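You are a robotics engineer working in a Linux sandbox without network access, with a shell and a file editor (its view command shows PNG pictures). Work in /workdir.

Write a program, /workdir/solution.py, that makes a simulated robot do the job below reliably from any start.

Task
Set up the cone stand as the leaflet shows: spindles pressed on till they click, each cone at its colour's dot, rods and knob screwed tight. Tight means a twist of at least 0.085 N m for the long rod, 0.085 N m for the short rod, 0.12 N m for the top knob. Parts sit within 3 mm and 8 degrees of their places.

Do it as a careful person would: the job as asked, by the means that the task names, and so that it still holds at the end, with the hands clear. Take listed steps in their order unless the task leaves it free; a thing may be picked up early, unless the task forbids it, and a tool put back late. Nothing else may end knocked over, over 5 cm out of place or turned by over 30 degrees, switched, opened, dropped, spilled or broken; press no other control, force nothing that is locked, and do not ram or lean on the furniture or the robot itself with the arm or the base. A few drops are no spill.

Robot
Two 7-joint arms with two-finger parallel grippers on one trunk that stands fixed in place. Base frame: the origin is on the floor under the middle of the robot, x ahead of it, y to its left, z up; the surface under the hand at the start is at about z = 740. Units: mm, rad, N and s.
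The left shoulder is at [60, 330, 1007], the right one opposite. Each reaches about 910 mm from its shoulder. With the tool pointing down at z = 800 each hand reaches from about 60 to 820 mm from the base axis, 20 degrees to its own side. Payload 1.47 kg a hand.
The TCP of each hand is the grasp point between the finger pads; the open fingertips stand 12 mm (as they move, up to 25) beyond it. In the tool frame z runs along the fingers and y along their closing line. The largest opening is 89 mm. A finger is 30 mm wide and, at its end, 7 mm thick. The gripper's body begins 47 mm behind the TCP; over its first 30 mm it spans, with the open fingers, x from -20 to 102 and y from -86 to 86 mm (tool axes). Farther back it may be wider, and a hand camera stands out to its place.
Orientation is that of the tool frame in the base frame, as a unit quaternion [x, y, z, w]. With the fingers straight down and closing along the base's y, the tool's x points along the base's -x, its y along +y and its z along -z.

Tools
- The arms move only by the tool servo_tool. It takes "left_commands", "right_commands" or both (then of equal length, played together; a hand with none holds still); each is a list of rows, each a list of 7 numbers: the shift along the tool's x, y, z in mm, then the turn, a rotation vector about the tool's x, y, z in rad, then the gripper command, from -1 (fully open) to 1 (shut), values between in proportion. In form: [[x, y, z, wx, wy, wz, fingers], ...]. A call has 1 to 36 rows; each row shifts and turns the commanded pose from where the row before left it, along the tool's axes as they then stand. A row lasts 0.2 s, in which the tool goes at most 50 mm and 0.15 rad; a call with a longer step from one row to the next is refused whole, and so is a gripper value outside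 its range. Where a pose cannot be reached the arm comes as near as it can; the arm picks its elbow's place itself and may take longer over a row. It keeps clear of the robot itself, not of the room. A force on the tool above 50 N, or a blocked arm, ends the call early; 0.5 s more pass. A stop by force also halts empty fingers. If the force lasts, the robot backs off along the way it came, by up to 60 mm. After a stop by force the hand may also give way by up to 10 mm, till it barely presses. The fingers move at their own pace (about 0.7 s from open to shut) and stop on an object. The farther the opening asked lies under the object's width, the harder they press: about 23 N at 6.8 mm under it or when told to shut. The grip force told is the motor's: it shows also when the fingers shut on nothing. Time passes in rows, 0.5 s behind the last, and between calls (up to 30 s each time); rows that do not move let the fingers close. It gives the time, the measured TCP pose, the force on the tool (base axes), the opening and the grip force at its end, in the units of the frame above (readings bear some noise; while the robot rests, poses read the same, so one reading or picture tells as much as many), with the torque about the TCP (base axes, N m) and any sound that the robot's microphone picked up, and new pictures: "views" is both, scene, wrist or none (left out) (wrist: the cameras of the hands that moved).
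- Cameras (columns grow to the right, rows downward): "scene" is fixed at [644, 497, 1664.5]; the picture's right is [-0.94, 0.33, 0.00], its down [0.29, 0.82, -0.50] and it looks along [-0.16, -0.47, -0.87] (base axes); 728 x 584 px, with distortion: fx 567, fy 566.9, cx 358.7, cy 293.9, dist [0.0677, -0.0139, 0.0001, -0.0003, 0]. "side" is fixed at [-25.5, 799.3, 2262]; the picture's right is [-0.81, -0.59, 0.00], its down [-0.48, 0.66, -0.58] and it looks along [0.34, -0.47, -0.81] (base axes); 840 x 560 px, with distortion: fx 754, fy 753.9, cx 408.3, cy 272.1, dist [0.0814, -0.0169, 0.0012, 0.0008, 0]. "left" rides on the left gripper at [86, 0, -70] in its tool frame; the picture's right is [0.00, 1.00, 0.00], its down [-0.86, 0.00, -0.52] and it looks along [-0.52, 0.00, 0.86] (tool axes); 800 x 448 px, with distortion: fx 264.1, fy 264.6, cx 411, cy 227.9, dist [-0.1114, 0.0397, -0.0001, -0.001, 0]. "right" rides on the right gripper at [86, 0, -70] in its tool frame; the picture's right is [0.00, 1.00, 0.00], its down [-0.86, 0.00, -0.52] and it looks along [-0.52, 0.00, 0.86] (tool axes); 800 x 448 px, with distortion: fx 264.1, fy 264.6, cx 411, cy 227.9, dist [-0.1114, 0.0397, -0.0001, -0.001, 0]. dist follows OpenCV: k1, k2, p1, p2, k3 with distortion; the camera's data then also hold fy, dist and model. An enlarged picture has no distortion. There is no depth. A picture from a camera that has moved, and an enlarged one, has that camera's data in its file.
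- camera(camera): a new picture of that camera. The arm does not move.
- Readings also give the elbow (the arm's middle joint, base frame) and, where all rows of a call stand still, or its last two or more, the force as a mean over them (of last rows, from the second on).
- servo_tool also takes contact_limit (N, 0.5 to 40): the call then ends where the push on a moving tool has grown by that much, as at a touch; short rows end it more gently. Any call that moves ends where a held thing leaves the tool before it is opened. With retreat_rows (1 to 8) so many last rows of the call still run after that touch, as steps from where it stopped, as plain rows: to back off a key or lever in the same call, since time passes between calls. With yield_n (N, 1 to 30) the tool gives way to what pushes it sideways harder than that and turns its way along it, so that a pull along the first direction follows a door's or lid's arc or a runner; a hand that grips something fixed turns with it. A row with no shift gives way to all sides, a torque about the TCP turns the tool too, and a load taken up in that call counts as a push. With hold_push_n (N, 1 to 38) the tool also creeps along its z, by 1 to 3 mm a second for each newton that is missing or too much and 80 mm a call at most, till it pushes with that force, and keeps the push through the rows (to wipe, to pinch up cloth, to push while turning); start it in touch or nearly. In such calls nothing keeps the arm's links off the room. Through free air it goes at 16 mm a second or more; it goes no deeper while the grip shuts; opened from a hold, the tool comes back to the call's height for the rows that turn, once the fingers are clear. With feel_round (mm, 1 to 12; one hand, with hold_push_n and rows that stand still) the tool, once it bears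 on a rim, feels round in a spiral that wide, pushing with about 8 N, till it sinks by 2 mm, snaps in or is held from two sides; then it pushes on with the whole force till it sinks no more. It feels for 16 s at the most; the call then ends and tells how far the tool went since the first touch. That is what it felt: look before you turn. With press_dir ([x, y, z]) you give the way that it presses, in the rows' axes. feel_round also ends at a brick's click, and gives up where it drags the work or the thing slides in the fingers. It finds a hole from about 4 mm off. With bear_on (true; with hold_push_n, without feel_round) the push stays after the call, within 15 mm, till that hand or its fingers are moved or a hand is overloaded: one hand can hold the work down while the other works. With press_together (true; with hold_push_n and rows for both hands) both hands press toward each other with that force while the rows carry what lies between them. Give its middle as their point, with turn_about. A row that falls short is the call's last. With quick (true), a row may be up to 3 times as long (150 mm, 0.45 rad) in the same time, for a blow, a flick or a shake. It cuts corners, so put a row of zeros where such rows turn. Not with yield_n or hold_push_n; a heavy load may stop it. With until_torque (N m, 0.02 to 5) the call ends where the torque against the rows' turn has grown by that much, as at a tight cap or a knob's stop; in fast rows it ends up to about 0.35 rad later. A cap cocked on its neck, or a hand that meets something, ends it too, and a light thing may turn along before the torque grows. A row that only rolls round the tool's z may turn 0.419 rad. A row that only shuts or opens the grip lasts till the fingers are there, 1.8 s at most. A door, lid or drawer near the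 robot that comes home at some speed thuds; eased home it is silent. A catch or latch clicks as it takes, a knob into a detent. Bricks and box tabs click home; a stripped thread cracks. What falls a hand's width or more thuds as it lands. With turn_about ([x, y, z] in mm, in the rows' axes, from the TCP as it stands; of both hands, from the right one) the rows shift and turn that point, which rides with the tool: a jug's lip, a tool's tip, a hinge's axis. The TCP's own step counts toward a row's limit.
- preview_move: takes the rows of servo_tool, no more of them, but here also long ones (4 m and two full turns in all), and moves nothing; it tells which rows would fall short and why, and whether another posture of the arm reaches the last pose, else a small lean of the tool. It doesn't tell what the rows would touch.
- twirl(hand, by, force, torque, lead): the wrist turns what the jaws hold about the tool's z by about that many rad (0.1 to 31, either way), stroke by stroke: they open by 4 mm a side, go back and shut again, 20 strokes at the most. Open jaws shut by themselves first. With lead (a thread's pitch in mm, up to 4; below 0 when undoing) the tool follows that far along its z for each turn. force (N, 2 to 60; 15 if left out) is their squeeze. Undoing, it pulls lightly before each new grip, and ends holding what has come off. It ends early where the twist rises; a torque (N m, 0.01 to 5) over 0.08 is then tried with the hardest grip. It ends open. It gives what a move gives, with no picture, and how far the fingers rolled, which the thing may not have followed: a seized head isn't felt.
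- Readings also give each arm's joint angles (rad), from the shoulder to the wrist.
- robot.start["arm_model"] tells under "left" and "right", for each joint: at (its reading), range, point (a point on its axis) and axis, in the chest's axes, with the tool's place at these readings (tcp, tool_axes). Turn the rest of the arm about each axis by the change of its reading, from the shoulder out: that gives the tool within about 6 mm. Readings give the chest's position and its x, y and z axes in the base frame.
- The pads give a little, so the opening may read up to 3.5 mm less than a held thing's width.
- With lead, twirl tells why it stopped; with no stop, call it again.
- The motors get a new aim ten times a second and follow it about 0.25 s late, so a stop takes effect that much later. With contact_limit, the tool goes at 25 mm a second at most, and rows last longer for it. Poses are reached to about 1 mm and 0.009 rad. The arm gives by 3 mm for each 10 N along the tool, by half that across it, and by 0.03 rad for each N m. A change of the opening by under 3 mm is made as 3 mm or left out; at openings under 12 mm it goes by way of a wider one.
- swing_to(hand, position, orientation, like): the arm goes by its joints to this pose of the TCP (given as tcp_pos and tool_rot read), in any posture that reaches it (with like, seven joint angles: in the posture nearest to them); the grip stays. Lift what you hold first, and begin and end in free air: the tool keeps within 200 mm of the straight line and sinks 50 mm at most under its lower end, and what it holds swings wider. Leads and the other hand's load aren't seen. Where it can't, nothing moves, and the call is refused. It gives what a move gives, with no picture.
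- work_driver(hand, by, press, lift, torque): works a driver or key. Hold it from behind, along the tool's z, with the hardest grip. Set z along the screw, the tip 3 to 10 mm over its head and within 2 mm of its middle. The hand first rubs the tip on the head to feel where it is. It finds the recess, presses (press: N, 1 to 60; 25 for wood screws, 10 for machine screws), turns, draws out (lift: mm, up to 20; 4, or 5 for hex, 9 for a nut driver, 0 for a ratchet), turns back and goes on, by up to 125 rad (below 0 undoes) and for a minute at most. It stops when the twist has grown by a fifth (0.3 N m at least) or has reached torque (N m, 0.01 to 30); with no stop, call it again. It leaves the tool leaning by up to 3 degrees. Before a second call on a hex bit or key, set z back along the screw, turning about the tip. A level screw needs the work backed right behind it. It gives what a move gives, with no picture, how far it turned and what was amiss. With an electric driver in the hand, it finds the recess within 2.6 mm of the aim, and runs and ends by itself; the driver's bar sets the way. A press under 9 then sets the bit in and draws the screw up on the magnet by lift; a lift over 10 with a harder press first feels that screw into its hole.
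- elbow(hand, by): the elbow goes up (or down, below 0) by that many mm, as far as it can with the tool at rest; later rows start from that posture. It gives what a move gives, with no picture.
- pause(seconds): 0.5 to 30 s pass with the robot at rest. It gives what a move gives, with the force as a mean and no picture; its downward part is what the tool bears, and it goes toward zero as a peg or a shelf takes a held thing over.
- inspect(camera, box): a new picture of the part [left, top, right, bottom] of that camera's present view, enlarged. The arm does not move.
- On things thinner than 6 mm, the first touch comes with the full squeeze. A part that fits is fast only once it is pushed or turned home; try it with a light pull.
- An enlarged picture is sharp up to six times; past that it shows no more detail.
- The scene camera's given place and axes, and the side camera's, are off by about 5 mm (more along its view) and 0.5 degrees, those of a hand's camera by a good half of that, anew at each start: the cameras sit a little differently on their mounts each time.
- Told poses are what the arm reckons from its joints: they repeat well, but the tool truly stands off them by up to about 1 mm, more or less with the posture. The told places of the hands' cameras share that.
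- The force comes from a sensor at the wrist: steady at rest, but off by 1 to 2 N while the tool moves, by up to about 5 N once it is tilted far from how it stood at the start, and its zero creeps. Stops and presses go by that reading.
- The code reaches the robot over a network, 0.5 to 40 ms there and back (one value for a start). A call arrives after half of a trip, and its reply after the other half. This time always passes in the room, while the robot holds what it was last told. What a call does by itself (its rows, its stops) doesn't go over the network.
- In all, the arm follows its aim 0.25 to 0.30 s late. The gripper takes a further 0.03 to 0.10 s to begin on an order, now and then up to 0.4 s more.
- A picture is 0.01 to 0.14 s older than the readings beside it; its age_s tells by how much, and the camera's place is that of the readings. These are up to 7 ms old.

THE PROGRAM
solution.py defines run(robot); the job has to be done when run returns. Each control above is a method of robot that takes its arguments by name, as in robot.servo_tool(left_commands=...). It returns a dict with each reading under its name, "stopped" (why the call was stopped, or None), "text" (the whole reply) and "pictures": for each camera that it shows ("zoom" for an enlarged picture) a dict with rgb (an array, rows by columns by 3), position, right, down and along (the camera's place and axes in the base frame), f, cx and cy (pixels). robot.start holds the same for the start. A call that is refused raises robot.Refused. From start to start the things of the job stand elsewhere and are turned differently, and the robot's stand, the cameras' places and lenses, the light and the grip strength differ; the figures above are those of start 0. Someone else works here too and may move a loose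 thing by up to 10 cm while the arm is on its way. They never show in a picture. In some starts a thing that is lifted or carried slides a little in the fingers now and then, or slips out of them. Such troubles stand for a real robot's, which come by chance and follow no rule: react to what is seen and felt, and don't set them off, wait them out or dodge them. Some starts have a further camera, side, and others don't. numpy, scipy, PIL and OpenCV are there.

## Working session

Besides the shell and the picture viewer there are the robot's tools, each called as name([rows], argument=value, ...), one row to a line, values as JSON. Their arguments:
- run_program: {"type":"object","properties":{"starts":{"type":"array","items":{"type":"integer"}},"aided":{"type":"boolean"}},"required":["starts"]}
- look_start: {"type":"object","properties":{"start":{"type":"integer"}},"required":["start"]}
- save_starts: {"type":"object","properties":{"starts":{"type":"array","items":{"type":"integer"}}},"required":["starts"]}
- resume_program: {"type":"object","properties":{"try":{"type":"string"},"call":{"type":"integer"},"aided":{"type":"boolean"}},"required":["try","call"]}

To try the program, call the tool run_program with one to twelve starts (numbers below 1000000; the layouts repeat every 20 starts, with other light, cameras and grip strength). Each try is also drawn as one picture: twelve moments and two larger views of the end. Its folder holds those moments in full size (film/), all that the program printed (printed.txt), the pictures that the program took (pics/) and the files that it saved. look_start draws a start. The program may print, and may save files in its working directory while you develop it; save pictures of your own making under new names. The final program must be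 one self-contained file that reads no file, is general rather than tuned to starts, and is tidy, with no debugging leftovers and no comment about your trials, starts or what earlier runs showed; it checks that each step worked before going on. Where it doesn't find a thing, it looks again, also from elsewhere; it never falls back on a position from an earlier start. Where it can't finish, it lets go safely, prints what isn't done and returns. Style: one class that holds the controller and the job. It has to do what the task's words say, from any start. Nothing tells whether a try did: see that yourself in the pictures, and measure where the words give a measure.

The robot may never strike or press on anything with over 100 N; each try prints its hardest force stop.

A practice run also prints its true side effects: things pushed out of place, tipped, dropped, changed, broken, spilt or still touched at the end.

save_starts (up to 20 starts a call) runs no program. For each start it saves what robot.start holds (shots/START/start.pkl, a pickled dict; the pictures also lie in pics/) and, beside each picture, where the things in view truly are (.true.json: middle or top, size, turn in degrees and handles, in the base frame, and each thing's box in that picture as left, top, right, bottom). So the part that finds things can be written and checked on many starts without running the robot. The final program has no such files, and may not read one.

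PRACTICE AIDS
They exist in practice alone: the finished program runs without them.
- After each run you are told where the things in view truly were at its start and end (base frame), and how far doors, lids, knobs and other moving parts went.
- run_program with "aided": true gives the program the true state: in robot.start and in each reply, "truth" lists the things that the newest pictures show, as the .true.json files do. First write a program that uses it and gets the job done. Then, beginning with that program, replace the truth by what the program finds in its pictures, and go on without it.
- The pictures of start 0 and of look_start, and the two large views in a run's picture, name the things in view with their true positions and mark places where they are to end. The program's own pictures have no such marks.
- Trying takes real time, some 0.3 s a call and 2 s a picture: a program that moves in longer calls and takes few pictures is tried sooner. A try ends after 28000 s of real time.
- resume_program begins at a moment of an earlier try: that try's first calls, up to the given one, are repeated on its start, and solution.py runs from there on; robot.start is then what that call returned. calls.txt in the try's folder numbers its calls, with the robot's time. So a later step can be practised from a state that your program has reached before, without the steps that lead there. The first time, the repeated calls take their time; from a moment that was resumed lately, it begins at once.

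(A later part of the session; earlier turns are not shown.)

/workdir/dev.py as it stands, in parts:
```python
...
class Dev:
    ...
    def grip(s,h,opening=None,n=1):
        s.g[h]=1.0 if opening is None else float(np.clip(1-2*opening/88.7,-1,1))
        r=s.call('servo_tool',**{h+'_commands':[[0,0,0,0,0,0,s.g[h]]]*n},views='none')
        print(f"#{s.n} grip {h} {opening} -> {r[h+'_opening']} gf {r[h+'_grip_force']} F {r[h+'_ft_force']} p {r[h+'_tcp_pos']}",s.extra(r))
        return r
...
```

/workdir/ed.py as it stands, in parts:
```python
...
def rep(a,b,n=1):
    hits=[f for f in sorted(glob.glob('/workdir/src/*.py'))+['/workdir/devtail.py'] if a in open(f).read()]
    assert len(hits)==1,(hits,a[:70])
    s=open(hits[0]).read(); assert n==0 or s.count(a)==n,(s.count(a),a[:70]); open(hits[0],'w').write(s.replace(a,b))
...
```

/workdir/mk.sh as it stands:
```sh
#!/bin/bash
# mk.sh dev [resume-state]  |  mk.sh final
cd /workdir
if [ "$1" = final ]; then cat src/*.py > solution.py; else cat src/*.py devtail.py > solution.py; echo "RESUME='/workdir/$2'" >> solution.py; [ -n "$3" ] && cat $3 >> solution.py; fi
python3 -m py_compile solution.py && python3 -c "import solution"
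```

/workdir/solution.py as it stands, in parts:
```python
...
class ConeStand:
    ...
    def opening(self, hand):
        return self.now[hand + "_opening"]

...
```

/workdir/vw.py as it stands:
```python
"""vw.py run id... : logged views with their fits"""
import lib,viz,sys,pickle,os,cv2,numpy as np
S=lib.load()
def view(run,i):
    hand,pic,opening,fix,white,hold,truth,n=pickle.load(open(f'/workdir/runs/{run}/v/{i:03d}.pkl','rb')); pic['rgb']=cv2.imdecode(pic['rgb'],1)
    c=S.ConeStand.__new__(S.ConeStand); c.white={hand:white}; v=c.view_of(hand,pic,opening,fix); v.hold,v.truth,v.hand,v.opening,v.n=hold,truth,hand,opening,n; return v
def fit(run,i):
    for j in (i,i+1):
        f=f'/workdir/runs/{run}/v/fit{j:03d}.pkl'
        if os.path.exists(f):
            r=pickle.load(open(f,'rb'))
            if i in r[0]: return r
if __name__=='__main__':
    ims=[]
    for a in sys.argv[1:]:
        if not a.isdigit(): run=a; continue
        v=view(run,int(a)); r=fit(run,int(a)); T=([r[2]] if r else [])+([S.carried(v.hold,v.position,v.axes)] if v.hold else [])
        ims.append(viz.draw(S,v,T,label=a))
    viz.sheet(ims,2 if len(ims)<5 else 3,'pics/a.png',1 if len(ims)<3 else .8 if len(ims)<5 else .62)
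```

```bash
cd /workdir && sed -n 380,650p src/d_job.py; sed -n 128,225p src/c_base.py
```

```text
    def sight_seat(self, hand, step):
        """Brings the held part near its seat. Gives the seat as this hand sees it, and the tool's spin."""
        fit = FITS[step.kind]
        for _ in range(3):
            self.park(OTHER[hand])
            cost, spin = self.plan_seating(hand, self.holds[hand], step)
            if cost == np.inf:
                break
            seat = self.seat_of(step)
            self.travel(hand, *sighting_pose(*upright_pose(self.holds[hand], seat, spin), entry_of(step.kind)))
            if has_slid(self.look_at(hand, self.in_hand(hand)), self.holds[hand]):
                raise Mishap(f"the {step.kind} slid in the fingers")
            mate = part(fit.mate, seat + UP * (fit.mate_seat - fit.seat))
            mate.cover = [self.in_hand(hand)] + [thing for thing in parts_on(self.world.plate)
                                                 if thing.kind != mate.kind and apart(thing.foot, seat) < 80]
            view = self.look_at(hand, mate, 12)
            seen = settle([view], best_fit([view], [mate], grid(6, 0.8), 0.8), 0)
            if seen.score > (0.35 if norm(seen.foot - mate.foot) < 2 else 0.45):
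                error = (seen.foot - mate.foot) * [1, 1, 0]
                self.world.plate = moved(self.world.plate, foot=self.world.plate.foot + error / 2)
                return seat + error, spin
            self.find_plate(OTHER[hand])
        raise Mishap(f"the place for the {step.name} isn't found")

    def rise_over(self, hand, seat):
        return self.in_hand(hand).foot[2] - seat[2]

    def push(self, hand, force):
        """Pushes straight down, against the arm's sideways give, till a click or some force; then eases off."""
        start, rest = self.pose(hand)[0], np.array(self.now[hand + "_ft_force"])
        sent = start
        for _ in range(36):
            load = self.now[hand + "_ft_force"] - rest
            if self.clicked or load[2] > force:
                break
            step = (start + 0.25 * load - self.pose(hand)[0]) * [0.8, 0.8, 0] - 1.5 * UP
            sent = self.pose(hand)[0] if self.shift(hand, step)["stopped"] else sent + step
        self.shift(hand, self.pose(hand)[0] - sent)
        self.aim[hand] = self.pose(hand)

    def feel_round(self, hand, force, rows):
        down = -self.pose(hand)[1][2]
        self.servo(hand, self.still(hand, rows), hold_push_n=force, feel_round=4, press_dir=down.tolist())

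    def press_home(self, hand, seat):
        """Presses a spindle on till it clicks. Where it stays on the stud's rim or won't click, it is felt round."""
        if self.rise_over(hand, seat) > ON_RIM:
            self.push(hand, 10)
        if not self.clicked and self.rise_over(hand, seat) > ON_RIM:
            self.feel_round(hand, 8, 3)
        self.push(hand, 24)
        if not self.clicked:
            self.feel_round(hand, 20, 6)
        if not self.clicked:
            self.push(hand, 36)

    def twist(self, hand):
        return -float(self.pose(hand)[1][:, 2] @ self.now[hand + "_ft_torque"])

    def tighten(self, hand, twist, zero):
        """Turns on in small steps till the part takes a twist, slips or turns freely. Gives the greatest twist."""
        twists = [0.0]
        while self.roll(hand) < 2.95 and max(twists) < twist and len(twists) < (25 if max(twists[-2:]) > 0.035 else 5):
            self.servo(hand, [[0, 0, 0, 0, 0, 0.05, 1.0]] + self.still(hand, 1))
            twists.append(self.twist(hand) - zero)
        return max(twists)

    def roll_to(self, hand, roll, step, **options):
        """Rolls the wrist to about some angle. Gives whether it was stopped on the way."""
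        count = int(np.clip(abs(roll - self.roll(hand)) / step, 1, 36))
        row = [0, 0, 0, 0, 0, float(np.copysign(step, roll - self.roll(hand))), self.jaws[hand]]
        return bool(self.servo(hand, [row] * count, **options)["stopped"])

    def screw_tight(self, hand, seat, least, aim):
        """Turns the held part stroke by stroke till it takes a twist; leaves the fingers open."""
        width, zero, stalls = self.holds[hand].width, self.twist(hand), 0
        self.holds[hand] = None
        for _ in range(18):
            stopped = self.roll_to(hand, 2.5, 0.15, hold_push_n=3, until_torque=0.06)
            reached = self.tighten(hand, aim, zero) if stopped else 0.0
            height, cut_short = self.pose(hand)[0][2] + 0.3, reached < aim and self.roll(hand) > 2.9
            self.set_jaws(hand, width + 10)
            reached, zero = reached + zero - self.twist(hand), self.twist(hand)
            if reached >= least and not cut_short:
                return True
            stalls += reached > 0.06
            self.roll_to(hand, -2.9 if stalls < 3 else -1.0, 0.4)
            axes = self.pose(hand)[1]
            self.move_exactly(hand, np.r_[seat[:2], height], swing(axes[:, 2], -UP) @ axes)
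            if stalls == 3:
                return self.twirl_tight(hand, least)
            self.set_jaws(hand, 0)
            if abs(self.opening(hand) - width) > 3:
                break
        return False

    def twirl_tight(self, hand, twist):
        """Finishes with the hardest grip where the fingers' usual one slips."""
        reply = self.call("twirl", hand=hand, by=3.0, force=40, torque=twist + 0.01, lead=1.0)
        self.aim[hand] = self.pose(hand)
        self.jaws[hand] = 1 - 2 * self.opening(hand) / FULL_OPENING
        return "torque asked" in (reply["stopped"] or "")

    def lower(self, hand, seat, enough):
        """Lowers the held part till it bears on something. Gives whether it got within some height of its seat."""
        return self.feel_along(hand, self.pose(hand)[0] - UP * (self.rise_over(hand, seat) + 3), enough + 3)

    def slip_on(self, hand, step):
        """Gets the held part onto what it goes on, feeling round where it meets a rim. Gives the seat.

        A part that stays too high is lifted off for another try; if it won't come off, it has caught on already.
        """
        entry = entry_of(step.kind)
        enough = entry + 2 if step.kind == "spindle" else entry - 2 if FITS[step.kind].twist else SEATED
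        for _ in range(3):
            seat, spin = self.sight_seat(hand, step)
            position, axes = upright_pose(self.holds[hand], seat, spin)
            self.move_exactly(hand, position + UP * (entry + 14), axes)
            if self.lower(hand, seat, enough):
                return seat
            self.feel_round(hand, 8, 3)
            if self.rise_over(hand, seat) <= enough or self.lower(hand, seat, enough):
                return seat
            if not self.lift(hand, entry + 20 - self.rise_over(hand, seat)):
                return seat
        raise Mishap(f"the {step.name} won't go on")

    def withdraw(self, hand, kind, seat):
        self.let_go(hand, GRIPS[kind].room)
        height = seat[2] + SHAPES[kind].length + 30 + tip_length(GRIPS[kind].width)
        for _ in range(2):
            if self.pose(hand)[0][2] < height - 3:
                self.shift(hand, UP * (height - self.pose(hand)[0][2]), step=12)

    def fasten(self, hand, step, seat):
        """Screws or presses the held part home and lets go. A spindle may click only as the fingers free it."""
        twist, tight = FITS[step.kind].twist, False
        if twist:
            tight = self.screw_tight(hand, seat, *twist)
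        else:
            self.press_home(hand, seat)
        self.withdraw(hand, step.kind, seat)
        if not (tight if twist else self.clicked):
            raise Mishap(f"the {step.name} isn't fast")

    def leave_seated(self, hand, step, seat):
        """Lets go of a part that only rests on its seat and looks at it.

        A cone has play and the ring turns freely, so these are set again where they are a little off.
        """
        hold, axes, thing = self.holds[hand], self.aim[hand][1], self.seated(step, seat)
        for tries_left in (2, 1, 0):
            if step.kind == "cone" or tries_left < 2:
                self.shift(hand, UP * 3)
                self.move_exactly(hand, seat + UP * 3 - axes @ hold.foot, axes)
                self.lower(hand, seat, SEATED)
            self.withdraw(hand, step.kind, seat)
            seen = settle([self.look_at(hand, thing)], thing, 0)
            off, askew = apart(seen.foot, seat), self.turn_to_place(step, seen.spoke)
            if seen.score < SURE[step.kind] - 0.25 or off > 6:
                break
            most_off, most_askew = (1.1, 2.5 * DEG) if tries_left else (2.4, 7 * DEG)
            if abs(askew) < most_askew and (step.kind != "cone" or off < most_off):
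                return
            if tries_left:
                grip = moved(top_grasp(seen, 0, 0), position=seen.foot - axes @ hold.foot, axes=axes)
                self.close_on(hand, seen, grip, UP)
                hold, axes = self.holds[hand], turn(UP * askew) @ axes
        raise Mishap(f"the {step.name} doesn't sit right")

    def fit(self, step, resting):
        """Fits one part. `resting` is that part if it already rests on or over its seat."""
        seat, fastened = self.seat_of(step), step.kind == "spindle" or FITS[step.kind].twist
        straight = resting is not None and resting.axis[2] > PLUMB
        home = straight and norm(resting.foot - seat) < 2.8 and (self.clicked or not fastened)
        if straight and fastened and not home:
            plan = self.plan_fetch(step)
            self.pick(plan.hand, plan.thing, plan.style, plan.lean)
            self.fasten(plan.hand, step, self.in_hand(plan.hand).foot)
        elif not home:
            hand = self.fetch(step)
            if hand is None:
                return
            (self.fasten if fastened else self.leave_seated)(hand, step, self.slip_on(hand, step))
        self.world.loose = [thing for thing in self.world.loose if thing is not resting]
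        self.world.plate.parts += (step,)
        self.clicked = False

    def empty_hands(self):
        for hand in SIDES:
            if self.holds[hand]:
                self.put_down(hand)

    def recover(self, step):
        """Empties the hands and takes a fresh look at everything. Gives the step's part if it is on its seat."""
        self.empty_hands()
        self.world.loose.append(self.seated(step, self.seat_of(step)))
        self.find_plate("right")
        resting = self.find_on_seat(step)
        self.survey(step.kind, resting)
        return resting

    # ------------------------------------------------------------ the job

    def list_steps(self, colours):
        """The parts in the leaflet's order, each at its place on the plate; the farthest corners come first."""
        corners = sorted(zip(CORNERS, colours), key=lambda pair: -on_plate(self.world.plate, pair[0]) @ [1, -0.3, 0])
        front = unit(sum(corner for corner, colour in corners if colour in ("yellow", "red")))
        steps = []
        for kind, fit in FITS.items():
            if kind in AT_CORNERS:
                steps += [part(kind, corner * STUD_OFFSET + UP * fit.seat, name=f"{kind} for the {colour} corner",
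                               colour=colour if kind == "cone" else None) for corner, colour in corners]
            else:
                steps.append(part(kind, UP * fit.seat, name=kind, spoke=front * (kind == "ring")))
        return steps

    def get_ready(self):
        self.find_plate("left")
        self.steps = self.list_steps(self.dot_colours(self.calibrate("left") + self.calibrate("right")))
        self.survey()

    def work(self):
        """Goes through the steps; after a mishap it looks afresh and tries the step again."""
        mishaps, unsure = [], False
        for _ in range(70):
            step = self.to_do()[0] if self.steps else None
            try:
                if step is None:
                    self.get_ready()
                else:
                    self.fit(step, self.recover(step) if unsure else None)
                unsure = False
            except (Mishap, self.robot.Refused, ValueError) as mishap:
                print(f"Trouble: {mishap}.")
                mishaps.append(step)
                unsure = True
            if sum(other is step for other in mishaps) == 8 or (self.steps and not self.to_do()):
                break

    def check_stand(self):
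        """Looks once more at a finished stand; outer parts that don't show at their places count as not done."""
        if not self.steps or self.to_do():
            return
        self.find_plate("right")
        plate, views = self.world.plate, []
        centre = plate.foot + 90 * UP
        for hand, side in SIDES.items():
            self.go_to_see(hand, centre, centre + [-70, 70 * side, 270])
            views.append(self.look(hand, stacked(centre + 100 * CORNERS, (-90, 90)), 0))
        outer = [thing for thing in parts_on(plate) if thing.kind in ("cone", "ring", "knob")]
        fits = [(thing, settle(views, thing, 0)) for thing in outer]
        wrong = [thing.name for thing, seen in fits if seen.score < 0.45 or norm(seen.foot - thing.foot) > 4]
        plate.parts = tuple(step for step in plate.parts if step.name not in wrong)

    def run(self):
        self.work()
        for action in (self.empty_hands, self.check_stand, partial(self.park, "left"), partial(self.park, "right")):
            try:
                action()
            except (Mishap, self.robot.Refused) as mishap:
                print(f"Trouble: {mishap}.")
        undone = [step.name for step in self.to_do()] if self.steps else ["the whole job"]
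        print(f"Not done: {', '.join(undone)}." if undone else "The cone stand is set up.")


def run(robot):
    ConeStand(robot).run()

    def obstacles(self, hand=None, but=None):
        """Points on all that a hand might run into; on the other hand too if it's said which one moves."""
        world, plate = self.world, self.world.plate
        clouds = [surface(thing) for thing in world.loose + world.pegs + parts_on(plate) if thing is not but]
        clouds += [rim_of(tray, margin, 80)[0] for tray in world.trays for margin in (0, RIM_WIDTH)]
        clouds += [on_plate(plate, np.vstack([grid(PLATE_HALF, 9), CORNERS * STUD_OFFSET + 8 * UP, 10 * UP]))]
        clouds += [hand_surface(*self.pose(OTHER[hand]), self.opening(OTHER[hand]))] if hand else []
        return np.vstack(clouds + [world.easel])

    def plan_route(self, hand, position, axes):
        """The shortest way to a pose that keeps clear of everything, and by how much it falls short of that, if at all.

        A load is carried low. An empty hand crosses over all loose things nearby, as they may have been moved.
        """
        here, here_axes = self.pose(hand)
        cloud, hold, opening = self.obstacles(hand), self.holds[hand], self.opening(hand)
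        start = (here, here_axes[:, 2], self.roll(hand) + wrapped(roll_of(hand, here, here_axes) - self.roll(hand)))
        goal = (position, axes[:, 2], roll_of(hand, position, axes))
        ends = [(stop[0], clearance(*stop_pose(hand, stop), opening, hold, cloud) - 1) for stop in (start, goal)]

        def shortfall(stop):
            pose = stop_pose(hand, stop)
            needed = min(16, *(room + 0.15 * norm(stop[0] - end) for end, room in ends))
            return max(needed - clearance(*pose, opening, hold, cloud), -spare_reach(hand, *pose) - 3)

        line, centre = np.linspace(here, position, 12), self.world.plate.foot
        tops = [surface(thing)[:, 2].max() for thing in self.world.loose
                if not hold and apart(line, thing.foot).min() < 190]
        lowest = max(tops + [centre[2]]) + 17 + max(30, hold.foot[2] if hold else 0)
        detours = [centre + 150 * heading(a * DEG) for a in (90, 135, 180, 225, 270)]
        detours.append((here + position) / 2 - [130, 0, 0])
        best = (None, np.inf)
        for route in routes(hand, start, goal, lowest, detours):
            worst = 0.0
            for stop in stops_along(route, 14):
                worst = max(worst, shortfall(stop))
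                if worst >= best[1]:
                    break
            best = min(best, (route, worst), key=lambda option: option[1])
            if worst == 0:
                break
        return best

    def travel(self, hand, position, axes):
        route, shortfall = self.plan_route(hand, position, axes)
        if shortfall > 13:
            raise Mishap("there's no clear way for the arm")
        for stop in stops_along(route, 150):
            self.swing_arm(hand, stop)
        self.call("pause", seconds=0.5)
        self.aim[hand] = self.pose(hand)
        if norm(self.pose(hand)[0] - position) > 10:
            raise Mishap("the arm didn't get where it was sent")

    def park(self, hand):
        place = np.array([400.0, 370.0 * SIDES[hand], 1060.0])
        if norm(self.pose(hand)[0] - place) > 10:
            self.travel(hand, place, tool_down(np.pi))

    def set_jaws(self, hand, opening):
        self.jaws[hand] = float(np.clip(1 - 2 * opening / FULL_OPENING, -1, 1))
        self.servo(hand, self.still(hand, 1))

    def let_go(self, hand, opening):
        self.holds[hand] = None
        self.set_jaws(hand, opening)

    # ------------------------------------------------------------ looking

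    def look(self, hand, points, margin=12):
        """An enlarged picture of some points, from where the hand now is."""
        position, axes = self.pose(hand)
        lens = self.lens[hand]
        size = np.array(lens["rgb"].shape[1::-1])
        q = ((np.reshape(points, (-1, 3)) - position) @ axes - CAMERA_PLACE) @ CAMERA_AXES.T
        flat = np.clip(q[:, :2] / np.maximum(q[:, 2:], 1), -1.5, 1.5)
        square = (flat ** 2).sum(axis=1, keepdims=True)
        distortion = 1 + lens["dist"][0] * square + lens["dist"][1] * square ** 2
        pixels = flat * distortion * lens["f"] + [lens["cx"], lens["cy"]]
        half = size / 2 * np.clip(((np.ptp(pixels, axis=0) + 2 * margin) / size).max(), 1 / 5.5, 1)
        centre = np.clip((pixels.min(axis=0) + pixels.max(axis=0)) / 2, half, size - half)
        return self.enlarge(hand, np.r_[centre - half, centre + half])

    def enlarge(self, hand, box):
        reply = self.call("inspect", camera=hand, box=[float(edge) for edge in box])
        return self.view_of(hand, reply["pictures"]["zoom"], self.opening(hand), self.fix[hand])

    def view_of(self, hand, picture, opening, fix):
        """A hand camera's picture, with the tool's pose and the pixels that its own gripper covers."""
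        view = make_view(picture, fix)
        view.white = self.white[hand]
        camera_axes = np.c_[picture["right"], picture["down"], picture["along"]]
        view.axes = Rotation.from_matrix(camera_axes @ CAMERA_AXES).as_matrix()
        view.position = picture["position"] - view.axes @ CAMERA_PLACE
        for corners in box_corners(gripper_boxes(opening)[np.r_[0, 3:11]]):
            blot_out(view, view.position + corners @ view.axes.T)
        return view
```

```bash
cd /workdir && for r in 047_start8 050_start12 050_start6 050_start9 050_start11; do echo == $r; W=150 ./lg $r | awk '/knob real/{f=1} f' | grep -E "servo .* o (2[0-9]|1[0-9])\." | awk '{print $1,$3,$4,$10}' | head -6; done
```

```text
== 047_start8
== 050_start12
1154 r [517.6,-322.2,773.8] 27.6
1155 r [517.9,-322.1,803.5] 27.6
1316 r [661.3,-251.2,773.5] 27.1
1317 r [662.0,-251.1,803.8] 27.1
1472 r [687.5,-247.9,784.1] 21.1
1630 r [687.3,-249.0,785.1] 20.8
== 050_start6
981 r [456.7,-267.1,774.6] 27.4
982 r [456.5,-266.6,804.1] 27.4
1145 r [620.8,-172.5,777.6] 27.8
1146 r [620.8,-172.7,807.0] 27.8
1154 r [446.0,4.0,770.2] 27.8
1165 r [446.6,3.2,767.1] 27.8
== 050_start9
1007 l [300.2,-219.7,773.3] 27.5
1008 l [300.3,-219.0,802.8] 27.5
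== 050_start11
935 r [353.5,-253.7,772.6] 27.6
936 r [353.7,-253.7,802.1] 27.6
1093 l [506.7,-36.7,941.8] 22.0
1094 l [506.0,-36.4,980.2] 22.0
1101 l [426.6,204.4,776.6] 22.0
1247 r [426.8,204.1,776.1] 22.0
```

```bash
cd /workdir && cat ed.py | head -20 && cat x7.py && python - <<'E'
from ed import rep
rep("""        if not -3.5 < self.opening(hand) - grip.width < 3:""","""        if not -(5 if thing.kind == "knob" else 3.5) < self.opening(hand) - grip.width < 3:""")
E
./mk.sh dev "050_start12:1473" x7.py && ls -la solution.py
```

```text
import glob
def rep(a,b,n=1):
    hits=[f for f in sorted(glob.glob('/workdir/src/*.py'))+['/workdir/devtail.py'] if a in open(f).read()]
    assert len(hits)==1,(hits,a[:70])
    s=open(hits[0]).read(); assert n==0 or s.count(a)==n,(s.count(a),a[:70]); open(hits[0],'w').write(s.replace(a,b))
def func(name,new):
    """replace a whole def (top level or method)"""
    import re
    for f in sorted(glob.glob('/workdir/src/*.py')):
        s=open(f).read(); m=re.search(r'^( *)def '+name+r'\(',s,re.M)
        if m:
            ind=len(m.group(1)); rest=s[m.end():]; e=re.search(r'\n+(?= {0,%d}[^ \n])'%ind,rest)
            end=m.end()+(e.start() if e else len(rest.rstrip('\n')))
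            open(f,'w').write(s[:m.start()]+new.strip('\n')+s[end:]); return
    raise KeyError(name)

class Forced(Exception): pass
DROPS=3
_ss=Dev.sight_seat
def ss(s,hand,step):
    if step.kind=='knob' and s.__dict__.setdefault('drops',0)<DROPS:
        s.drops+=1
        c=s.world.plate.foot; way=heading(SIDES[hand]*s.rng.uniform(100,115)*DEG)
        spot=c+s.rng.uniform(260,300)*way+UP*s.rng.uniform(90,150)
        cost,spin=s.plan_seating(hand,s.holds[hand],step)
        p,A=upright_pose(s.holds[hand],spot,spin); A=turn(s.rng.uniform(0.15,0.4)*heading(s.rng.uniform(0,7)))@A
        s.park(OTHER[hand]); s.travel(hand,p,A)
        s.let_go(hand,40); s.log('  DROP at',spot-c); s.dropat=spot
        raise Forced
    return _ss(s,hand,step)
Dev.sight_seat=ss
_fit=Dev.fit
def fit(s,step,resting):
    while True:
        try: return _fit(s,step,resting)
        except Forced:
            resting=s.recover(step)
            k=[t for t in s.world.loose if t.kind=='knob']
            s.log('  LANDED',[(middle(t)-s.dropat)[:2] for t in k],[round(float(t.axis[2]),1) for t in k])
            if not k: raise Stop
Dev.fit=fit
-rw-r--r-- 1 agent agent 112411 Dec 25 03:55 solution.py
```

resume_program(try="050_start12", call=1473)

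```text
start 12: the program ran to its end; ended at 3254 s after 1107 calls; force stops 0; side effects: none; picture: runs/052_start12/film.png
truly, at the start (base frame, mm): cone stand base middle [659.0, -87.0, 752.0], turned -93.0 degrees; cone pad middle [494.0, 309.0, 750.0], turned -88.0 degrees; cone holder middle [574.0, 312.0, 763.0], turned -88.0 degrees; yellow thread cone middle [797.0, -404.0, 787.0], turned 168.0 degrees; cone pad middle [497.0, 231.0, 750.0], turned -88.0 degrees; cone holder middle [743.0, 264.0, 757.0], turned 70.0 degrees; red thread cone middle [629.0, -251.0, 793.0], turned 36.0 degrees; cone pad middle [499.0, 153.0, 750.0], turned -88.0 degrees; cone holder middle [568.0, 264.0, 763.0], turned 95.0 degrees; green thread cone middle [656.0, -497.0, 793.0], turned -92.0 degrees; cone pad middle [501.0, 75.0, 750.0], turned -88.0 degrees; cone holder middle [604.0, 88.0, 763.0], turned 46.0 degrees; blue thread cone middle [728.0, -313.0, 787.0], turned 133.0 degrees; thread guide ring middle [513.0, -445.0, 755.0], turned -92.0 degrees; cone spindle middle [644.0, 314.0, 775.0], turned -88.0 degrees; cone spindle middle [741.0, 178.0, 746.0], turned -19.0 degrees
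truly, at the end (base frame, mm): cone stand base middle [659.0, -86.0, 752.0], turned -93.0 degrees; cone pad middle [612.0, -34.0, 758.0], turned -107.0 degrees; yellow thread cone middle [612.0, -35.0, 810.0], turned -162.0 degrees; cone pad middle [710.0, -40.0, 758.0], turned -68.0 degrees; red thread cone middle [607.0, -132.0, 810.0], turned 36.0 degrees; cone pad middle [705.0, -137.0, 758.0], turned -68.0 degrees; green thread cone middle [710.0, -39.0, 810.0], turned -172.0 degrees; cone pad middle [608.0, -132.0, 758.0], turned -158.0 degrees; blue thread cone middle [705.0, -138.0, 810.0], turned -127.0 degrees; thread guide ring middle [659.0, -86.0, 920.0], turned -92.0 degrees; long rod middle [659.0, -86.0, 807.0], turned -82.0 degrees; short rod middle [659.0, -86.0, 894.0], turned -82.0 degrees; top knob middle [688.0, -248.0, 755.0], turned 154.0 degrees; cone tray middle [561.0, -376.0, 747.0], turned -92.0 degrees; pad tray middle [570.0, 195.0, 745.0], turned -88.0 degrees
Trouble: resumed.
Trouble: the knob slipped out of the fingers.
Trouble: the knob slipped out of the fingers.
Trouble: the knob slipped out of the fingers.
Trouble: the knob slipped out of the fingers.
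Trouble: the knob slipped out of the fingers.
Trouble: the knob slipped out of the fingers.
Trouble: the knob slipped out of the fingers.
Not done: knob.
calls 2580 views 426 real 871
```

```bash
cd /workdir && W=150 ./lg 052_start12 | grep -B8 "MISHAP" | grep -v swing | head -40; grep -n "knob" runs/052_start12/calls.txt | head; ls runs/052_start12/ runs/052_start12/film; cat t33.py | head -30
```

```text
!!!!! MISHAP 1473 resumed
--
  settle knob [246] play 0.0 d [-0.6 -0.1  0. ] axis [0.0,-0.0,-1.0] score 0.82 
1626 servo r [687.2,-248.7,826.4] F [0.8,-0.1,0.4] Tz 0.01 o 45.6 j -0.042 t 2104
1627 servo r [686.1,-248.9,826.8] F [1.0,0.0,0.3] Tz 0.02 o 45.6 j -0.042 t 2106
1628 servo r [687.2,-248.7,826.8] F [0.8,0.0,0.4] Tz 0.02 o 45.6 j -0.042 t 2107
1629 servo r [687.9,-248.5,779.8] F [0.9,0.4,0.9] Tz 0.02 o 45.6 j -0.042 t 2110 cont=5
1630 servo r [687.0,-248.9,779.9] F [1.6,-0.1,2.0] Tz 0.01 o 23.6 j -0.042 t 2111
1631 servo r [687.5,-248.1,795.3] F [1.0,0.1,0.8] Tz 0.01 o 0.0 j -0.04 t 2112 cont=6 STOP 5 (right hand): the held thing le
!!!!! MISHAP 1631 the knob slipped out of the fingers
--
  settle knob [276] play 0.0 d [-0.7 -0.3  0. ] axis [0.0,-0.0,-1.0] score 0.82 
1783 servo r [687.1,-249.0,826.9] F [1.3,-0.3,0.6] Tz -0.01 o 46.0 j -0.042 t 2290
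1784 servo r [687.1,-248.9,826.9] F [1.2,-0.1,0.7] Tz 0.0 o 46.0 j -0.042 t 2291
1785 servo r [687.1,-248.9,826.9] F [1.2,-0.1,0.7] Tz 0.0 o 46.0 j -0.042 t 2292
1786 servo r [686.4,-249.1,778.9] F [1.5,0.0,0.7] Tz 0.0 o 46.0 j -0.04 t 2295 cont=5
1787 servo r [686.6,-248.4,779.0] F [1.3,-0.6,2.7] Tz 0.0 o 24.4 j -0.038 t 2297
1788 servo r [688.1,-247.5,793.6] F [1.8,0.4,0.9] Tz 0.0 o 0.0 j -0.038 t 2298 cont=6 STOP 5 (right hand): the held thing le
!!!!! MISHAP 1788 the knob slipped out of the fingers
--
  settle knob [306] play 0.0 d [-0.6  0.1  0. ] axis [0.0,-0.0,-1.0] score 0.83 
1940 servo r [687.6,-246.5,825.9] F [1.0,-0.1,1.1] Tz 0.0 o 46.0 j -0.045 t 2483
1941 servo r [687.6,-247.4,826.6] F [0.9,0.1,1.0] Tz 0.0 o 46.0 j -0.049 t 2484
1942 servo r [687.3,-247.4,825.4] F [1.2,-0.1,1.0] Tz 0.0 o 46.0 j -0.04 t 2484
1943 servo r [686.8,-247.4,778.9] F [0.8,-0.1,1.3] Tz 0.0 o 46.0 j -0.04 t 2487 cont=5
1944 servo r [686.8,-247.5,779.4] F [1.3,0.2,3.2] Tz 0.0 o 24.0 j -0.04 t 2488
1945 servo r [689.0,-246.4,795.5] F [0.5,0.0,0.5] Tz 0.0 o 0.0 j -0.04 t 2490 cont=6 STOP 5 (right hand): the held thing le
!!!!! MISHAP 1945 the knob slipped out of the fingers
--
  settle knob [336] play 0.0 d [-0.5 -0.2  0. ] axis [0.0,-0.0,-1.0] score 0.83 
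2097 servo r [687.9,-247.6,826.0] F [1.1,-0.4,1.3] Tz 0.01 o 45.6 j -0.042 t 2673
2098 servo r [688.0,-248.0,826.3] F [1.1,0.0,0.8] Tz 0.0 o 45.6 j -0.037 t 2674
2099 servo r [686.6,-248.5,826.0] F [0.9,0.0,1.2] Tz -0.01 o 45.6 j -0.044 t 2674
2100 servo r [687.1,-248.3,779.6] F [1.0,-0.1,1.1] Tz -0.01 o 45.6 j -0.044 t 2677 cont=5
2101 servo r [687.0,-248.2,779.9] F [0.8,0.5,2.2] Tz -0.02 o 24.0 j -0.044 t 2679
2102 servo r [688.7,-248.3,792.8] F [1.0,0.2,0.8] Tz -0.01 o 0.0 j -0.044 t 2680 cont=6 STOP 4 (right hand): the held thing le
!!!!! MISHAP 2102 the knob slipped out of the fingers
--
  settle knob [366] play 0.0 d [-0.7 -0.1 -0. ] axis [0.0,-0.0,-1.0] score 0.83 
2255 servo r [687.8,-247.1,826.2] F [1.0,-0.6,1.6] Tz -0.03 o 46.0 j -0.042 t 2867
runs/052_start12/:
calls.txt
film
film.png
log.txt
pics
printed.txt
solution.py
st
v

runs/052_start12/film:
00_1917s.png
01_2018s.png
02_2125s.png
03_2238s.png
04_2356s.png
05_2481s.png
06_2612s.png
07_2750s.png
08_2895s.png
09_3049s.png
10_3235s.png
11_3254s.png
import vw,numpy as np,sys,cv2
from PIL import Image
S=vw.S
def crop(v,p,half,size=400,T=()):
    q=S.project(v,p[None])[0]; h=half*v.f/np.linalg.norm(p-v.eye); k=size/2/h
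    M=np.array([[k,0,size/2-k*q[0]],[0,k,size/2-k*q[1]]]); a=cv2.warpAffine(v.rgb,M,(size,size),flags=cv2.INTER_CUBIC); a=(255*(a/255.)**0.55).astype('uint8')
    for t in T:
        for u in S.project(v,S.contour(t,v.eye)[0]): cv2.circle(a,tuple(int(x) for x in (M@np.r_[u,1]).round()),1,(255,0,0),-1)
    return Image.fromarray(a)
if __name__=='__main__':
    im=Image.new('RGB',(1600,800))
    for i,(r,k) in enumerate([('050_start6',216),('050_start6',400),('050_start12',216)]):
        v=vw.view(r,k); t=vw.fit(r,k)[2]; im.paste(crop(v,S.middle(t),20,T=[t]),(i*400,0))
    p=np.array([456,100,768.])
    for i,k in enumerate([130,132,133,136,138]):
        im.paste(crop(vw.view('050_start9',k),p,36),((i+3)%4*400,(i+3)//4*400))
    im.save('pics/a.png')
```

```bash
cd /workdir && cat > solution.py <<'E'
import numpy as np
def run(robot):
    def go(dz,j):
        r=robot.servo_tool(right_commands=[[0,0,dz,0,0,0,j]],views='none'); return r
    op=1-2*46/88.7
    go(-7,op)
    for i in range(14):
        r=go(0,1.0); r=robot.pause(seconds=0.5)
        print(round(r['right_tcp_pos'][2],1), r['right_opening'], r['right_ft_force'], r['right_grip_force'])
        if i in (7,12): robot.camera(camera='right'); robot.inspect(camera='right',box=[330,200,490,290])
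        go(0,op); go(1.1,op)
E
sed -n 1625,1632p runs/052_start12/calls.txt | cut -c1-200
```

```text
1625 2103.6 s inspect
1626 2104.5 s servo_tool
1627 2106.1 s servo_tool
1628 2106.8 s servo_tool
1629 2109.8 s servo_tool
1630 2111.0 s servo_tool
1631 2112.3 s servo_tool
1632 2113.4 s swing_to
```

resume_program(try="052_start12", call=1629)

```text
start 12: the program ran to its end; ended at 2169 s after 61 calls; force stops 0; side effects: cone tray r is still touched; picture: runs/053_start12/film.png
truly, at the start (base frame, mm): cone stand base middle [659.0, -87.0, 752.0], turned -93.0 degrees; cone pad middle [494.0, 309.0, 750.0], turned -88.0 degrees; cone holder middle [574.0, 312.0, 763.0], turned -88.0 degrees; yellow thread cone middle [797.0, -404.0, 787.0], turned 168.0 degrees; cone pad middle [497.0, 231.0, 750.0], turned -88.0 degrees; cone holder middle [743.0, 264.0, 757.0], turned 70.0 degrees; red thread cone middle [629.0, -251.0, 793.0], turned 36.0 degrees; cone pad middle [499.0, 153.0, 750.0], turned -88.0 degrees; cone holder middle [568.0, 264.0, 763.0], turned 95.0 degrees; green thread cone middle [656.0, -497.0, 793.0], turned -92.0 degrees; cone pad middle [501.0, 75.0, 750.0], turned -88.0 degrees; cone holder middle [604.0, 88.0, 763.0], turned 46.0 degrees; blue thread cone middle [728.0, -313.0, 787.0], turned 133.0 degrees; thread guide ring middle [513.0, -445.0, 755.0], turned -92.0 degrees; cone spindle middle [644.0, 314.0, 775.0], turned -88.0 degrees; cone spindle middle [741.0, 178.0, 746.0], turned -19.0 degrees
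truly, at the end (base frame, mm): cone stand base middle [659.0, -86.0, 752.0], turned -93.0 degrees; cone pad middle [612.0, -34.0, 758.0], turned -107.0 degrees; yellow thread cone middle [612.0, -35.0, 810.0], turned -162.0 degrees; cone pad middle [710.0, -40.0, 758.0], turned -68.0 degrees; red thread cone middle [607.0, -132.0, 810.0], turned 36.0 degrees; cone pad middle [705.0, -137.0, 758.0], turned -68.0 degrees; green thread cone middle [710.0, -39.0, 810.0], turned -172.0 degrees; cone pad middle [608.0, -132.0, 758.0], turned -158.0 degrees; blue thread cone middle [705.0, -138.0, 810.0], turned -127.0 degrees; thread guide ring middle [659.0, -86.0, 920.0], turned -92.0 degrees; long rod middle [659.0, -86.0, 807.0], turned -82.0 degrees; short rod middle [659.0, -86.0, 894.0], turned -82.0 degrees; top knob middle [686.0, -246.0, 755.0], turned 155.0 degrees; cone tray middle [561.0, -376.0, 747.0], turned -92.0 degrees; cone stand leaflet middle [923.0, -113.0, 873.0], turned -93.0 degrees; pad tray middle [570.0, 195.0, 745.0], turned -88.0 degrees
786.5 19.6 [1.0, 0.1, 0.9] 25.1
785.3 20.4 [1.0, -0.1, 0.7] 24.7
784.1 21.1 [1.2, -0.1, 1.2] 25.0
783.7 21.6 [1.2, 0.0, 2.1] 24.7
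782.3 22.3 [1.3, 0.4, 1.2] 25.0
781.4 22.8 [1.0, 0.1, 1.2] 24.7
779.7 24.0 [1.1, 0.2, 0.8] 24.9
778.6 24.4 [1.1, -0.1, 1.0] 24.9
777.8 25.2 [1.2, 0.0, 1.3] 25.3
777.3 25.9 [1.5, 0.2, 1.5] 25.5
776.4 26.8 [1.3, 0.0, 3.4] 25.0
777.1 25.6 [1.0, 0.2, 3.3] 24.7
776.3 26.8 [-0.7, -0.7, 7.4] 24.6
775.6 27.1 [1.2, -0.2, 5.5] 25.2
```

```bash
cd /workdir && grep -n "mistaken\|LYING_SLOPES\|STANDING\|PLUMB" src/*.py; sed -n 28,75p src/a_vision.py; grep -n "def settle" -A32 src/a_wfind.py src/a_vision.py; W=170 ./lg 050_start6 | awk '$1>=1130 && $1<=1330 || /settle|plan|MISHAP|LANDED|DROP|knob/' | awk '/knob real/{f=1} f' | grep -v swing | head -70
```

```text
src/a_vision.py:21:PLUMB, STANDING = np.cos(6 * DEG), np.cos(37 * DEG)
src/a_vision.py:54:LYING_SLOPES = {"spindle": (-4,), "pad": (0,), "holder": (-7,), "long rod": (0,), "short rod": (0,), "cone": (-5,),
src/a_wfind.py:86:    lying, length = LYING_SLOPES.get(kind, ()), SHAPES[kind].length
src/a_wfind.py:244:    return max(thing.play, 0.0 if abs(thing.axis[2]) > PLUMB else 0.7)
src/a_wfind.py:300:                    for thing in world.mistaken)
src/b_arm.py:257:    if thing.axis[2] > STANDING:
src/b_arm.py:260:    if thing.axis[2] < -STANDING:
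src/b_arm.py:281:    return thing.axis if thing.axis[2] > STANDING else -grip.axes[:, 2]
src/b_arm.py:297:    up = axis if axis[2] < -STANDING else axes[2]
src/b_arm.py:298:    if thing.kind in SQUAT and axis[2] >= -STANDING:
src/c_base.py:16:                            trays=[], walls=[], easel=np.zeros((0, 3)), pegs=[], loose=[], mistaken=[], blocked=[])
src/d_job.py:157:            self.world.mistaken.clear()
src/d_job.py:165:                stands = thing.axis[2] > STANDING
src/d_job.py:269:            world.mistaken.append(thing)
src/d_job.py:272:        if min(abs(seen.axis[2]), abs(thing.axis[2])) < PLUMB:
src/d_job.py:281:        if "rod" in seen.kind and seen.axis[2] > STANDING and floor_at(world, seen.foot) < world.plate.foot[2]:
src/d_job.py:554:        straight = resting is not None and resting.axis[2] > PLUMB
COLOURS = ("green", "yellow", "red", "blue")
TRAY_FLOOR, TRAY_RIM, RIM_WIDTH = 6.0, 10.5, 4.0
TRAY_HALVES = ((115.5, 153.5), (135.5, 153.5))
RING_RADIUS, RING_WIRE = 68.4, 1.6
EASEL_SLOPE, EASEL_HEIGHT = 2.1, 320.0

# Profiles as (radius, height, edge that shows from every side), from the foot's axis round to the top's.
PROFILES = {
    "stud": [(9, 0, 0), (3, 0, 1), (3, 6.9, 0), (1.9, 8, 1), (0, 8, 0)],
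    "centre stud": [(9, 0, 0), (3, 0, 1), (3, 8.9, 0), (1.9, 10, 1), (0, 10, 0)],
    "spindle": [(3.1, 8, 0), (3.1, 0.8, 1), (3.9, 0, 0), (7.3, 0, 0), (8, 0.7, 1), (8, 11.3, 1), (7.3, 12, 0),
                (4, 12, 0), (4, 56.5, 0), (2.7, 58, 1), (0, 58, 0)],
    "pad": [(8.7, 4, 0), (8.7, 0, 0), (25.2, 0, 0), (26, 0.8, 0), (26, 8.2, 0), (25.2, 9, 0), (8.9, 9, 1), (8.7, 4, 0)],
    "holder": [(4.4, 20, 0), (4.4, 0, 1), (16.7, 0, 0), (12.7, 34, 0), (4.4, 34, 1), (4.4, 20, 0)],
    "long rod": [(3, 8, 0), (3, 0, 1), (8.4, 0, 0), (9, 0.6, 0), (9, 94.5, 1), (8.5, 95, 0), (3, 95, 0),
                 (3, 103.8, 0), (1.9, 105, 0), (0, 105, 0)],
    "short rod": [(3, 8, 0), (3, 0, 0), (8.4, 0, 0), (9, 0.6, 0), (9, 62.2, 0), (8.5, 62.8, 0), (3, 62.8, 1),
                  (3, 87.8, 0), (1.9, 89, 1), (0, 89, 0)],
    "cone": [(20, 20, 0), (23, 0, 1), (25, 0, 0), (25, 3, 0), (24.6, 4.6, 1), (17, 85.7, 0), (10.5, 85.7, 1),
             (9.3, 94, 0), (7.9, 94, 1), (7.9, 80, 0)],
    "ring": [(3.4, 9, 0), (3.4, 0, 1), (10.4, 0, 0), (11, 0.6, 0), (11, 17.4, 1), (10.4, 18, 0),
             (4.2, 18, 1), (3.4, 17, 0)],
    "knob": [(3, 5, 0), (3, 0, 1), (9.3, 0, 0), (10, 0.7, 0), (10, 4, 0), (14, 6.2, 0), (14, 15.8, 0), (12.1, 18, 1),
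             (0, 18, 0)],
}
# The slopes (degrees) of a lying part's axis.
LYING_SLOPES = {"spindle": (-4,), "pad": (0,), "holder": (-7,), "long rod": (0,), "short rod": (0,), "cone": (-5,),
                "knob": (0, 18, 36)}
# How light a part may look, as a share of the plate's white.
LIGHTNESS = {"spindle": (0.15, 1.5), "pad": (0, 0.45), "holder": (0.4, 2), "long rod": (0.15, 1.5),
             "short rod": (0, 0.4), "ring": (0.3, 2), "knob": (0, 0.4)}
# The rating from which a part counts as surely found. The parts that are easiest to tell are looked for first.
SURE = {"cone": 0.7, "ring": 0.7, "pad": 0.7, "holder": 0.66, "short rod": 0.66, "knob": 0.68, "long rod": 0.58,
        "spindle": 0.55}


# ---------------------------------------------------------------- geometry

def unit(v):
    return v / norm(v, axis=-1, keepdims=True)


def turn(vector):
    return Rotation.from_rotvec(np.array(vector, float)).as_matrix()


def turn_vector(matrix):
    return Rotation.from_matrix(matrix).as_rotvec()
src/a_wfind.py:183:def settle(views, thing, play, hinge=None):
src/a_wfind.py-184-    """A part's pose fitted closely to some views, with its rating.
src/a_wfind.py-185-
src/a_wfind.py-186-    `play` is how unsure its height is; `hinge`, if given, is the only axis that it can have tilted about.
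src/a_wfind.py-187-    """
src/a_wfind.py-188-    near = [view for view in views if sees(view, thing)]
src/a_wfind.py-189-    if not near:
src/a_wfind.py-190-        return moved(thing, score=0.0)
src/a_wfind.py-191-    if play > 3:
src/a_wfind.py-192-        tilts = grid(24, 6) @ frame_about(thing.axis).T if hinge is None else np.outer(np.arange(-60, 61, 5), hinge)
src/a_wfind.py-193-        shifts = stacked(grid(play, play / 5), np.linspace(-play, play, 9))
src/a_wfind.py-194-        thing, play = best_fit(near, tilted(thing, tilts * DEG), shifts, 1.4), 2.0
src/a_wfind.py-195-    if play == 0:
src/a_wfind.py-196-        thing = refine(near, best_fit(near, [thing], grid(4, 0.7), 0.8), slack=(3, 3, 0.2), lean=0.001)
src/a_wfind.py-197-    else:
src/a_wfind.py-198-        tilts = grid(8, 4) @ frame_about(thing.axis).T if hinge is None else np.outer(np.arange(-12, 13, 1.5), hinge)
src/a_wfind.py-199-        thing = best_fit(near, tilted(thing, tilts * DEG), stacked(grid(4, 1), (-play, 0, play)), 0.9)
src/a_wfind.py-200-        thing = refine(near, thing, slack=(3, 3, play), lean=0.1 if hinge is None else 0.004)
src/a_wfind.py-201-    score = rating(views, thing)
src/a_wfind.py-202-    if thing.kind == "cone":
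src/a_wfind.py-203-        colours = [shade(view, rgb) for view in near if (rgb := colour_at(view, skin(thing, view.eye))) is not None]
src/a_wfind.py-204-        thing = moved(thing, colour=colour_name(200 * np.median(colours, axis=0)) if colours else None)
src/a_wfind.py-205-    if thing.kind == "ring":
src/a_wfind.py-206-        spokes = [moved(thing, spoke=frame_about(thing.axis) @ heading(a * DEG)) for a in np.arange(0, 120, 0.75)]
src/a_wfind.py-207-        thing = max(spokes, key=lambda ring: sum(match(view, ring, np.zeros((1, 3)), 0.6, 400)[0] for view in near[:3]))
src/a_wfind.py-208-    return moved(thing, score=score)
src/a_wfind.py-209-
src/a_wfind.py-210-
src/a_wfind.py-211-def has_slid(view, hold):
src/a_wfind.py-212-    """Whether a held part's foot shows well away from where it was in the fingers, or the part doesn't show there."""
src/a_wfind.py-213-    thing, sideways = carried(hold, view.position, view.axes), view.axes[:, 1]
src/a_wfind.py-214-    across = unit(np.cross(sideways, thing.foot - view.eye))
src/a_wfind.py-215-    shifts = grid(12, 0.25, across, sideways)
===== 972 knob real 729 
  plan right right [ 456.7 -266.5  746.1] [0.0,0.0,1.0] cost 0.4 {'spin': 3.32,'lean': 0.0,'narrow': 0.0} lean 0 
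  settle knob [124] play 0.0 d [-0.1 -0.3 -0. ] axis [-0.0,0.0,1.0] score 0.81 
  DROP at [   0.  -144.9  195. ]
  settle knob [126,127] play 1.5 d [ 1.7 -3.3  2.2] axis [-0.12,0.16,0.98] score 0.20 
    knob  [ 621.9 -164.   748.7] [-0.05,-0.26,0.96] 0.68 6.0
  LANDED [array([15.4,14.1])] [1.0]
===== 1128 knob real 870 
  plan right right [ 621.9 -164.   748.7] [-0.05,-0.26,0.96] cost 14.6 {'spin': 1.4,'lean': -0.26,'narrow': 0.0} lean 0 
1135 servo r [558.0,-176.7,856.0] F [0.8,0.0,-0.5] Tz 0.01 o 46.2 j 2.049 t 1507
1137 servo r [618.0,-186.6,831.4] F [1.0,0.1,-0.4] Tz 0.02 o 46.2 j 1.997 t 1508
  settle knob [154,155] play 6.0 d [-0.9  0.1  0.8] axis [-0.0,-0.29,0.96] score 0.67 
1138 servo r [617.8,-186.6,831.3] F [1.0,0.1,-0.4] Tz 0.01 o 46.2 j 1.997 t 1511
1141 servo r [620.7,-189.5,832.3] F [1.0,0.2,-0.3] Tz 0.01 o 46.2 j 1.777 t 1514
1142 servo r [621.5,-189.6,832.4] F [1.0,0.1,-0.4] Tz 0.01 o 46.2 j 1.768 t 1514
1143 servo r [621.4,-189.3,832.6] F [1.1,0.1,-0.4] Tz 0.02 o 46.2 j 1.775 t 1515
1144 servo r [621.0,-172.5,777.8] F [1.0,0.3,-0.5] Tz 0.03 o 46.2 j 1.799 t 1519 cont=5
1145 servo r [620.8,-172.5,777.6] F [0.9,0.2,-0.3] Tz 0.03 o 27.8 j 1.799 t 1520
1146 servo r [620.8,-172.7,807.0] F [0.8,0.2,-0.4] Tz 0.02 o 27.8 j 1.801 t 1522 cont=6
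1154 servo r [446.0,4.0,770.2] F [0.7,0.1,0.5] Tz 0.04 o 27.8 j -1.491 t 1538 cont=4 STOP 10 (right hand): the force on the
1155 servo r [445.9,4.0,770.1] F [0.8,0.0,-0.2] Tz 0.05 o 43.7 j -1.491 t 1539
1156 servo r [447.1,4.4,830.2] F [0.6,0.0,-0.5] Tz 0.04 o 43.7 j -1.407 t 1540
  plan right right [446.    4.  739.9] [0.0,-0.0,1.0] cost 0.0 {'spin': 3.84,'lean': 0.0,'narrow': 0.0} lean 0 
1157 servo r [446.8,4.3,830.0] F [0.8,0.2,-0.4] Tz 0.05 o 46.2 j -1.407 t 1543
  settle knob [156] play 0.0 d [-0.3 -0.3 -0. ] axis [0.0,-0.0,1.0] score 0.80 
1161 servo r [445.4,4.0,819.8] F [0.9,-0.1,-0.3] Tz 0.0 o 46.2 j 0.024 t 1548
1162 servo r [445.3,4.1,819.8] F [0.9,0.1,-0.3] Tz 0.02 o 46.2 j 0.014 t 1548
1163 servo r [446.2,2.6,821.1] F [0.9,0.0,-0.3] Tz 0.01 o 46.2 j 0.01 t 1549
1164 servo r [446.5,3.2,766.9] F [0.6,0.0,-0.3] Tz 0.01 o 46.2 j 0.014 t 1552 cont=5
1165 servo r [446.6,3.2,767.1] F [0.6,0.0,-0.1] Tz 0.01 o 27.8 j 0.021 t 1554
1166 servo r [446.2,3.2,797.1] F [0.6,0.1,-0.4] Tz 0.01 o 27.8 j 0.023 t 1556 cont=6
1171 servo r [604.2,-132.1,979.9] F [1.0,0.0,-0.8] Tz 0.03 o 33.3 j -0.286 t 1562 heard: thud
  DROP at [   0.  -154.8  195. ]
  settle knob [158,159] play 1.5 d [ 0.5 -1.1  0.4] axis [-0.04,0.09,0.99] score 0.22 
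    knob  [428.6 -96.2 740.3] [-0.0,0.0,1.0] 0.87 
  LANDED [array([-177.7,  94. ])] [1.0]
===== 1315 knob real 983 
  plan left left [428.6 -96.2 740.3] [-0.0,0.0,1.0] cost 0.2 {'spin': 2.27,'lean': 0.0,'narrow': 0.0} lean 0 
1319 servo l [399.9,370.2,1059.9] F [-0.4,0.6,0.2] Tz -0.03 o 46.2 j -0.108 t 1712
  settle knob [186] play 0.0 d [-0.4  0.4  0. ] axis [-0.0,0.0,1.0] score 0.87 
1326 servo l [427.3,-97.0,820.4] F [-0.3,0.2,0.3] Tz -0.03 o 46.2 j -0.005 t 1721
1327 servo l [428.3,-95.3,820.2] F [-0.1,0.5,0.3] Tz -0.03 o 46.2 j -0.007 t 1721
1328 servo l [428.2,-95.2,820.1] F [-0.1,0.4,0.5] Tz -0.03 o 46.2 j -0.007 t 1722
1329 servo l [428.4,-95.6,767.2] F [-0.3,0.4,0.5] Tz -0.03 o 46.2 j -0.003 t 1725 cont=5
1330 servo l [428.3,-95.4,767.0] F [-0.3,0.4,0.5] Tz -0.03 o 27.8 j -0.003 t 1727
  DROP at [  0.  165.1 195. ]
  settle knob [188,189] play 1.5 d [ 2.1 -0.4 -1.2] axis [-0.1,0.05,0.99] score 0.21 
    knob  [598.3 148.7 763.9] [0.0,0.0,-1.0] 0.82 
  LANDED [array([-8. ,18.8])] [-1.0]
===== 1486 knob real 1089 
  plan left right [598.3 148.7 763.9] [0.0,0.0,-1.0] cost 1.0 {'spin': 2.79,'lean': 0.0,'narrow': 0.0} lean 0 
  settle knob [216] play 0.0 d [-0.  -0.1  0. ] axis [0.0,0.0,-1.0] score 0.81 
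!!!!! MISHAP 1502 the fingers missed the knob
  settle knob [218,219] play 1.5 d [ 2.9 -2.9  1.7] axis [-0.18,0.17,0.97] score 0.21 
    knob  [598.2 148.3 764. ] [0.0,0.0,-1.0] 0.83 
===== 1652 knob real 1191 
  plan left right [598.2 148.3 764. ] [0.0,0.0,-1.0] cost 1.0 {'spin': 2.79,'lean': 0.0,'narrow': 0.0} lean 0 
  settle knob [246] play 0.0 d [-0.1 -0.1  0. ] axis [0.0,0.0,-1.0] score 0.81 
!!!!! MISHAP 1666 the fingers missed the knob
  settle knob [248,249] play 1.5 d [ 2.8  0.1 -1.5] axis [-0.17,0.01,0.99] score 0.21 
    knob  [598.3 148.  764. ] [0.0,0.0,-1.0] 0.84 
===== 1815 knob real 1284 
  plan left right [598.3 148.  764. ] [0.0,0.0,-1.0] cost 1.0 {'spin': 2.79,'lean': 0.0,'narrow': 0.0} lean 0 
  settle knob [276] play 0.0 d [-0.1 -0.2  0. ] axis [0.0,0.0,-1.0] score 0.79 
!!!!! MISHAP 1831 the fingers missed the knob
  settle knob [278,279] play 1.5 d [ 1.8 -0.7 -1.4] axis [-0.08,0.06,0.99] score 0.21 
    knob  [598.2 148.  764. ] [0.0,0.0,-1.0] 0.82 
===== 1980 knob real 1376 
  plan left right [598.2 148.  764. ] [0.0,0.0,-1.0] cost 1.0 {'spin': 2.79,'lean': 0.0,'narrow': 0.0} lean 0 
  settle knob [306] play 0.0 d [-0.1 -0.3  0. ] axis [0.0,0.0,-1.0] score 0.79 
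```

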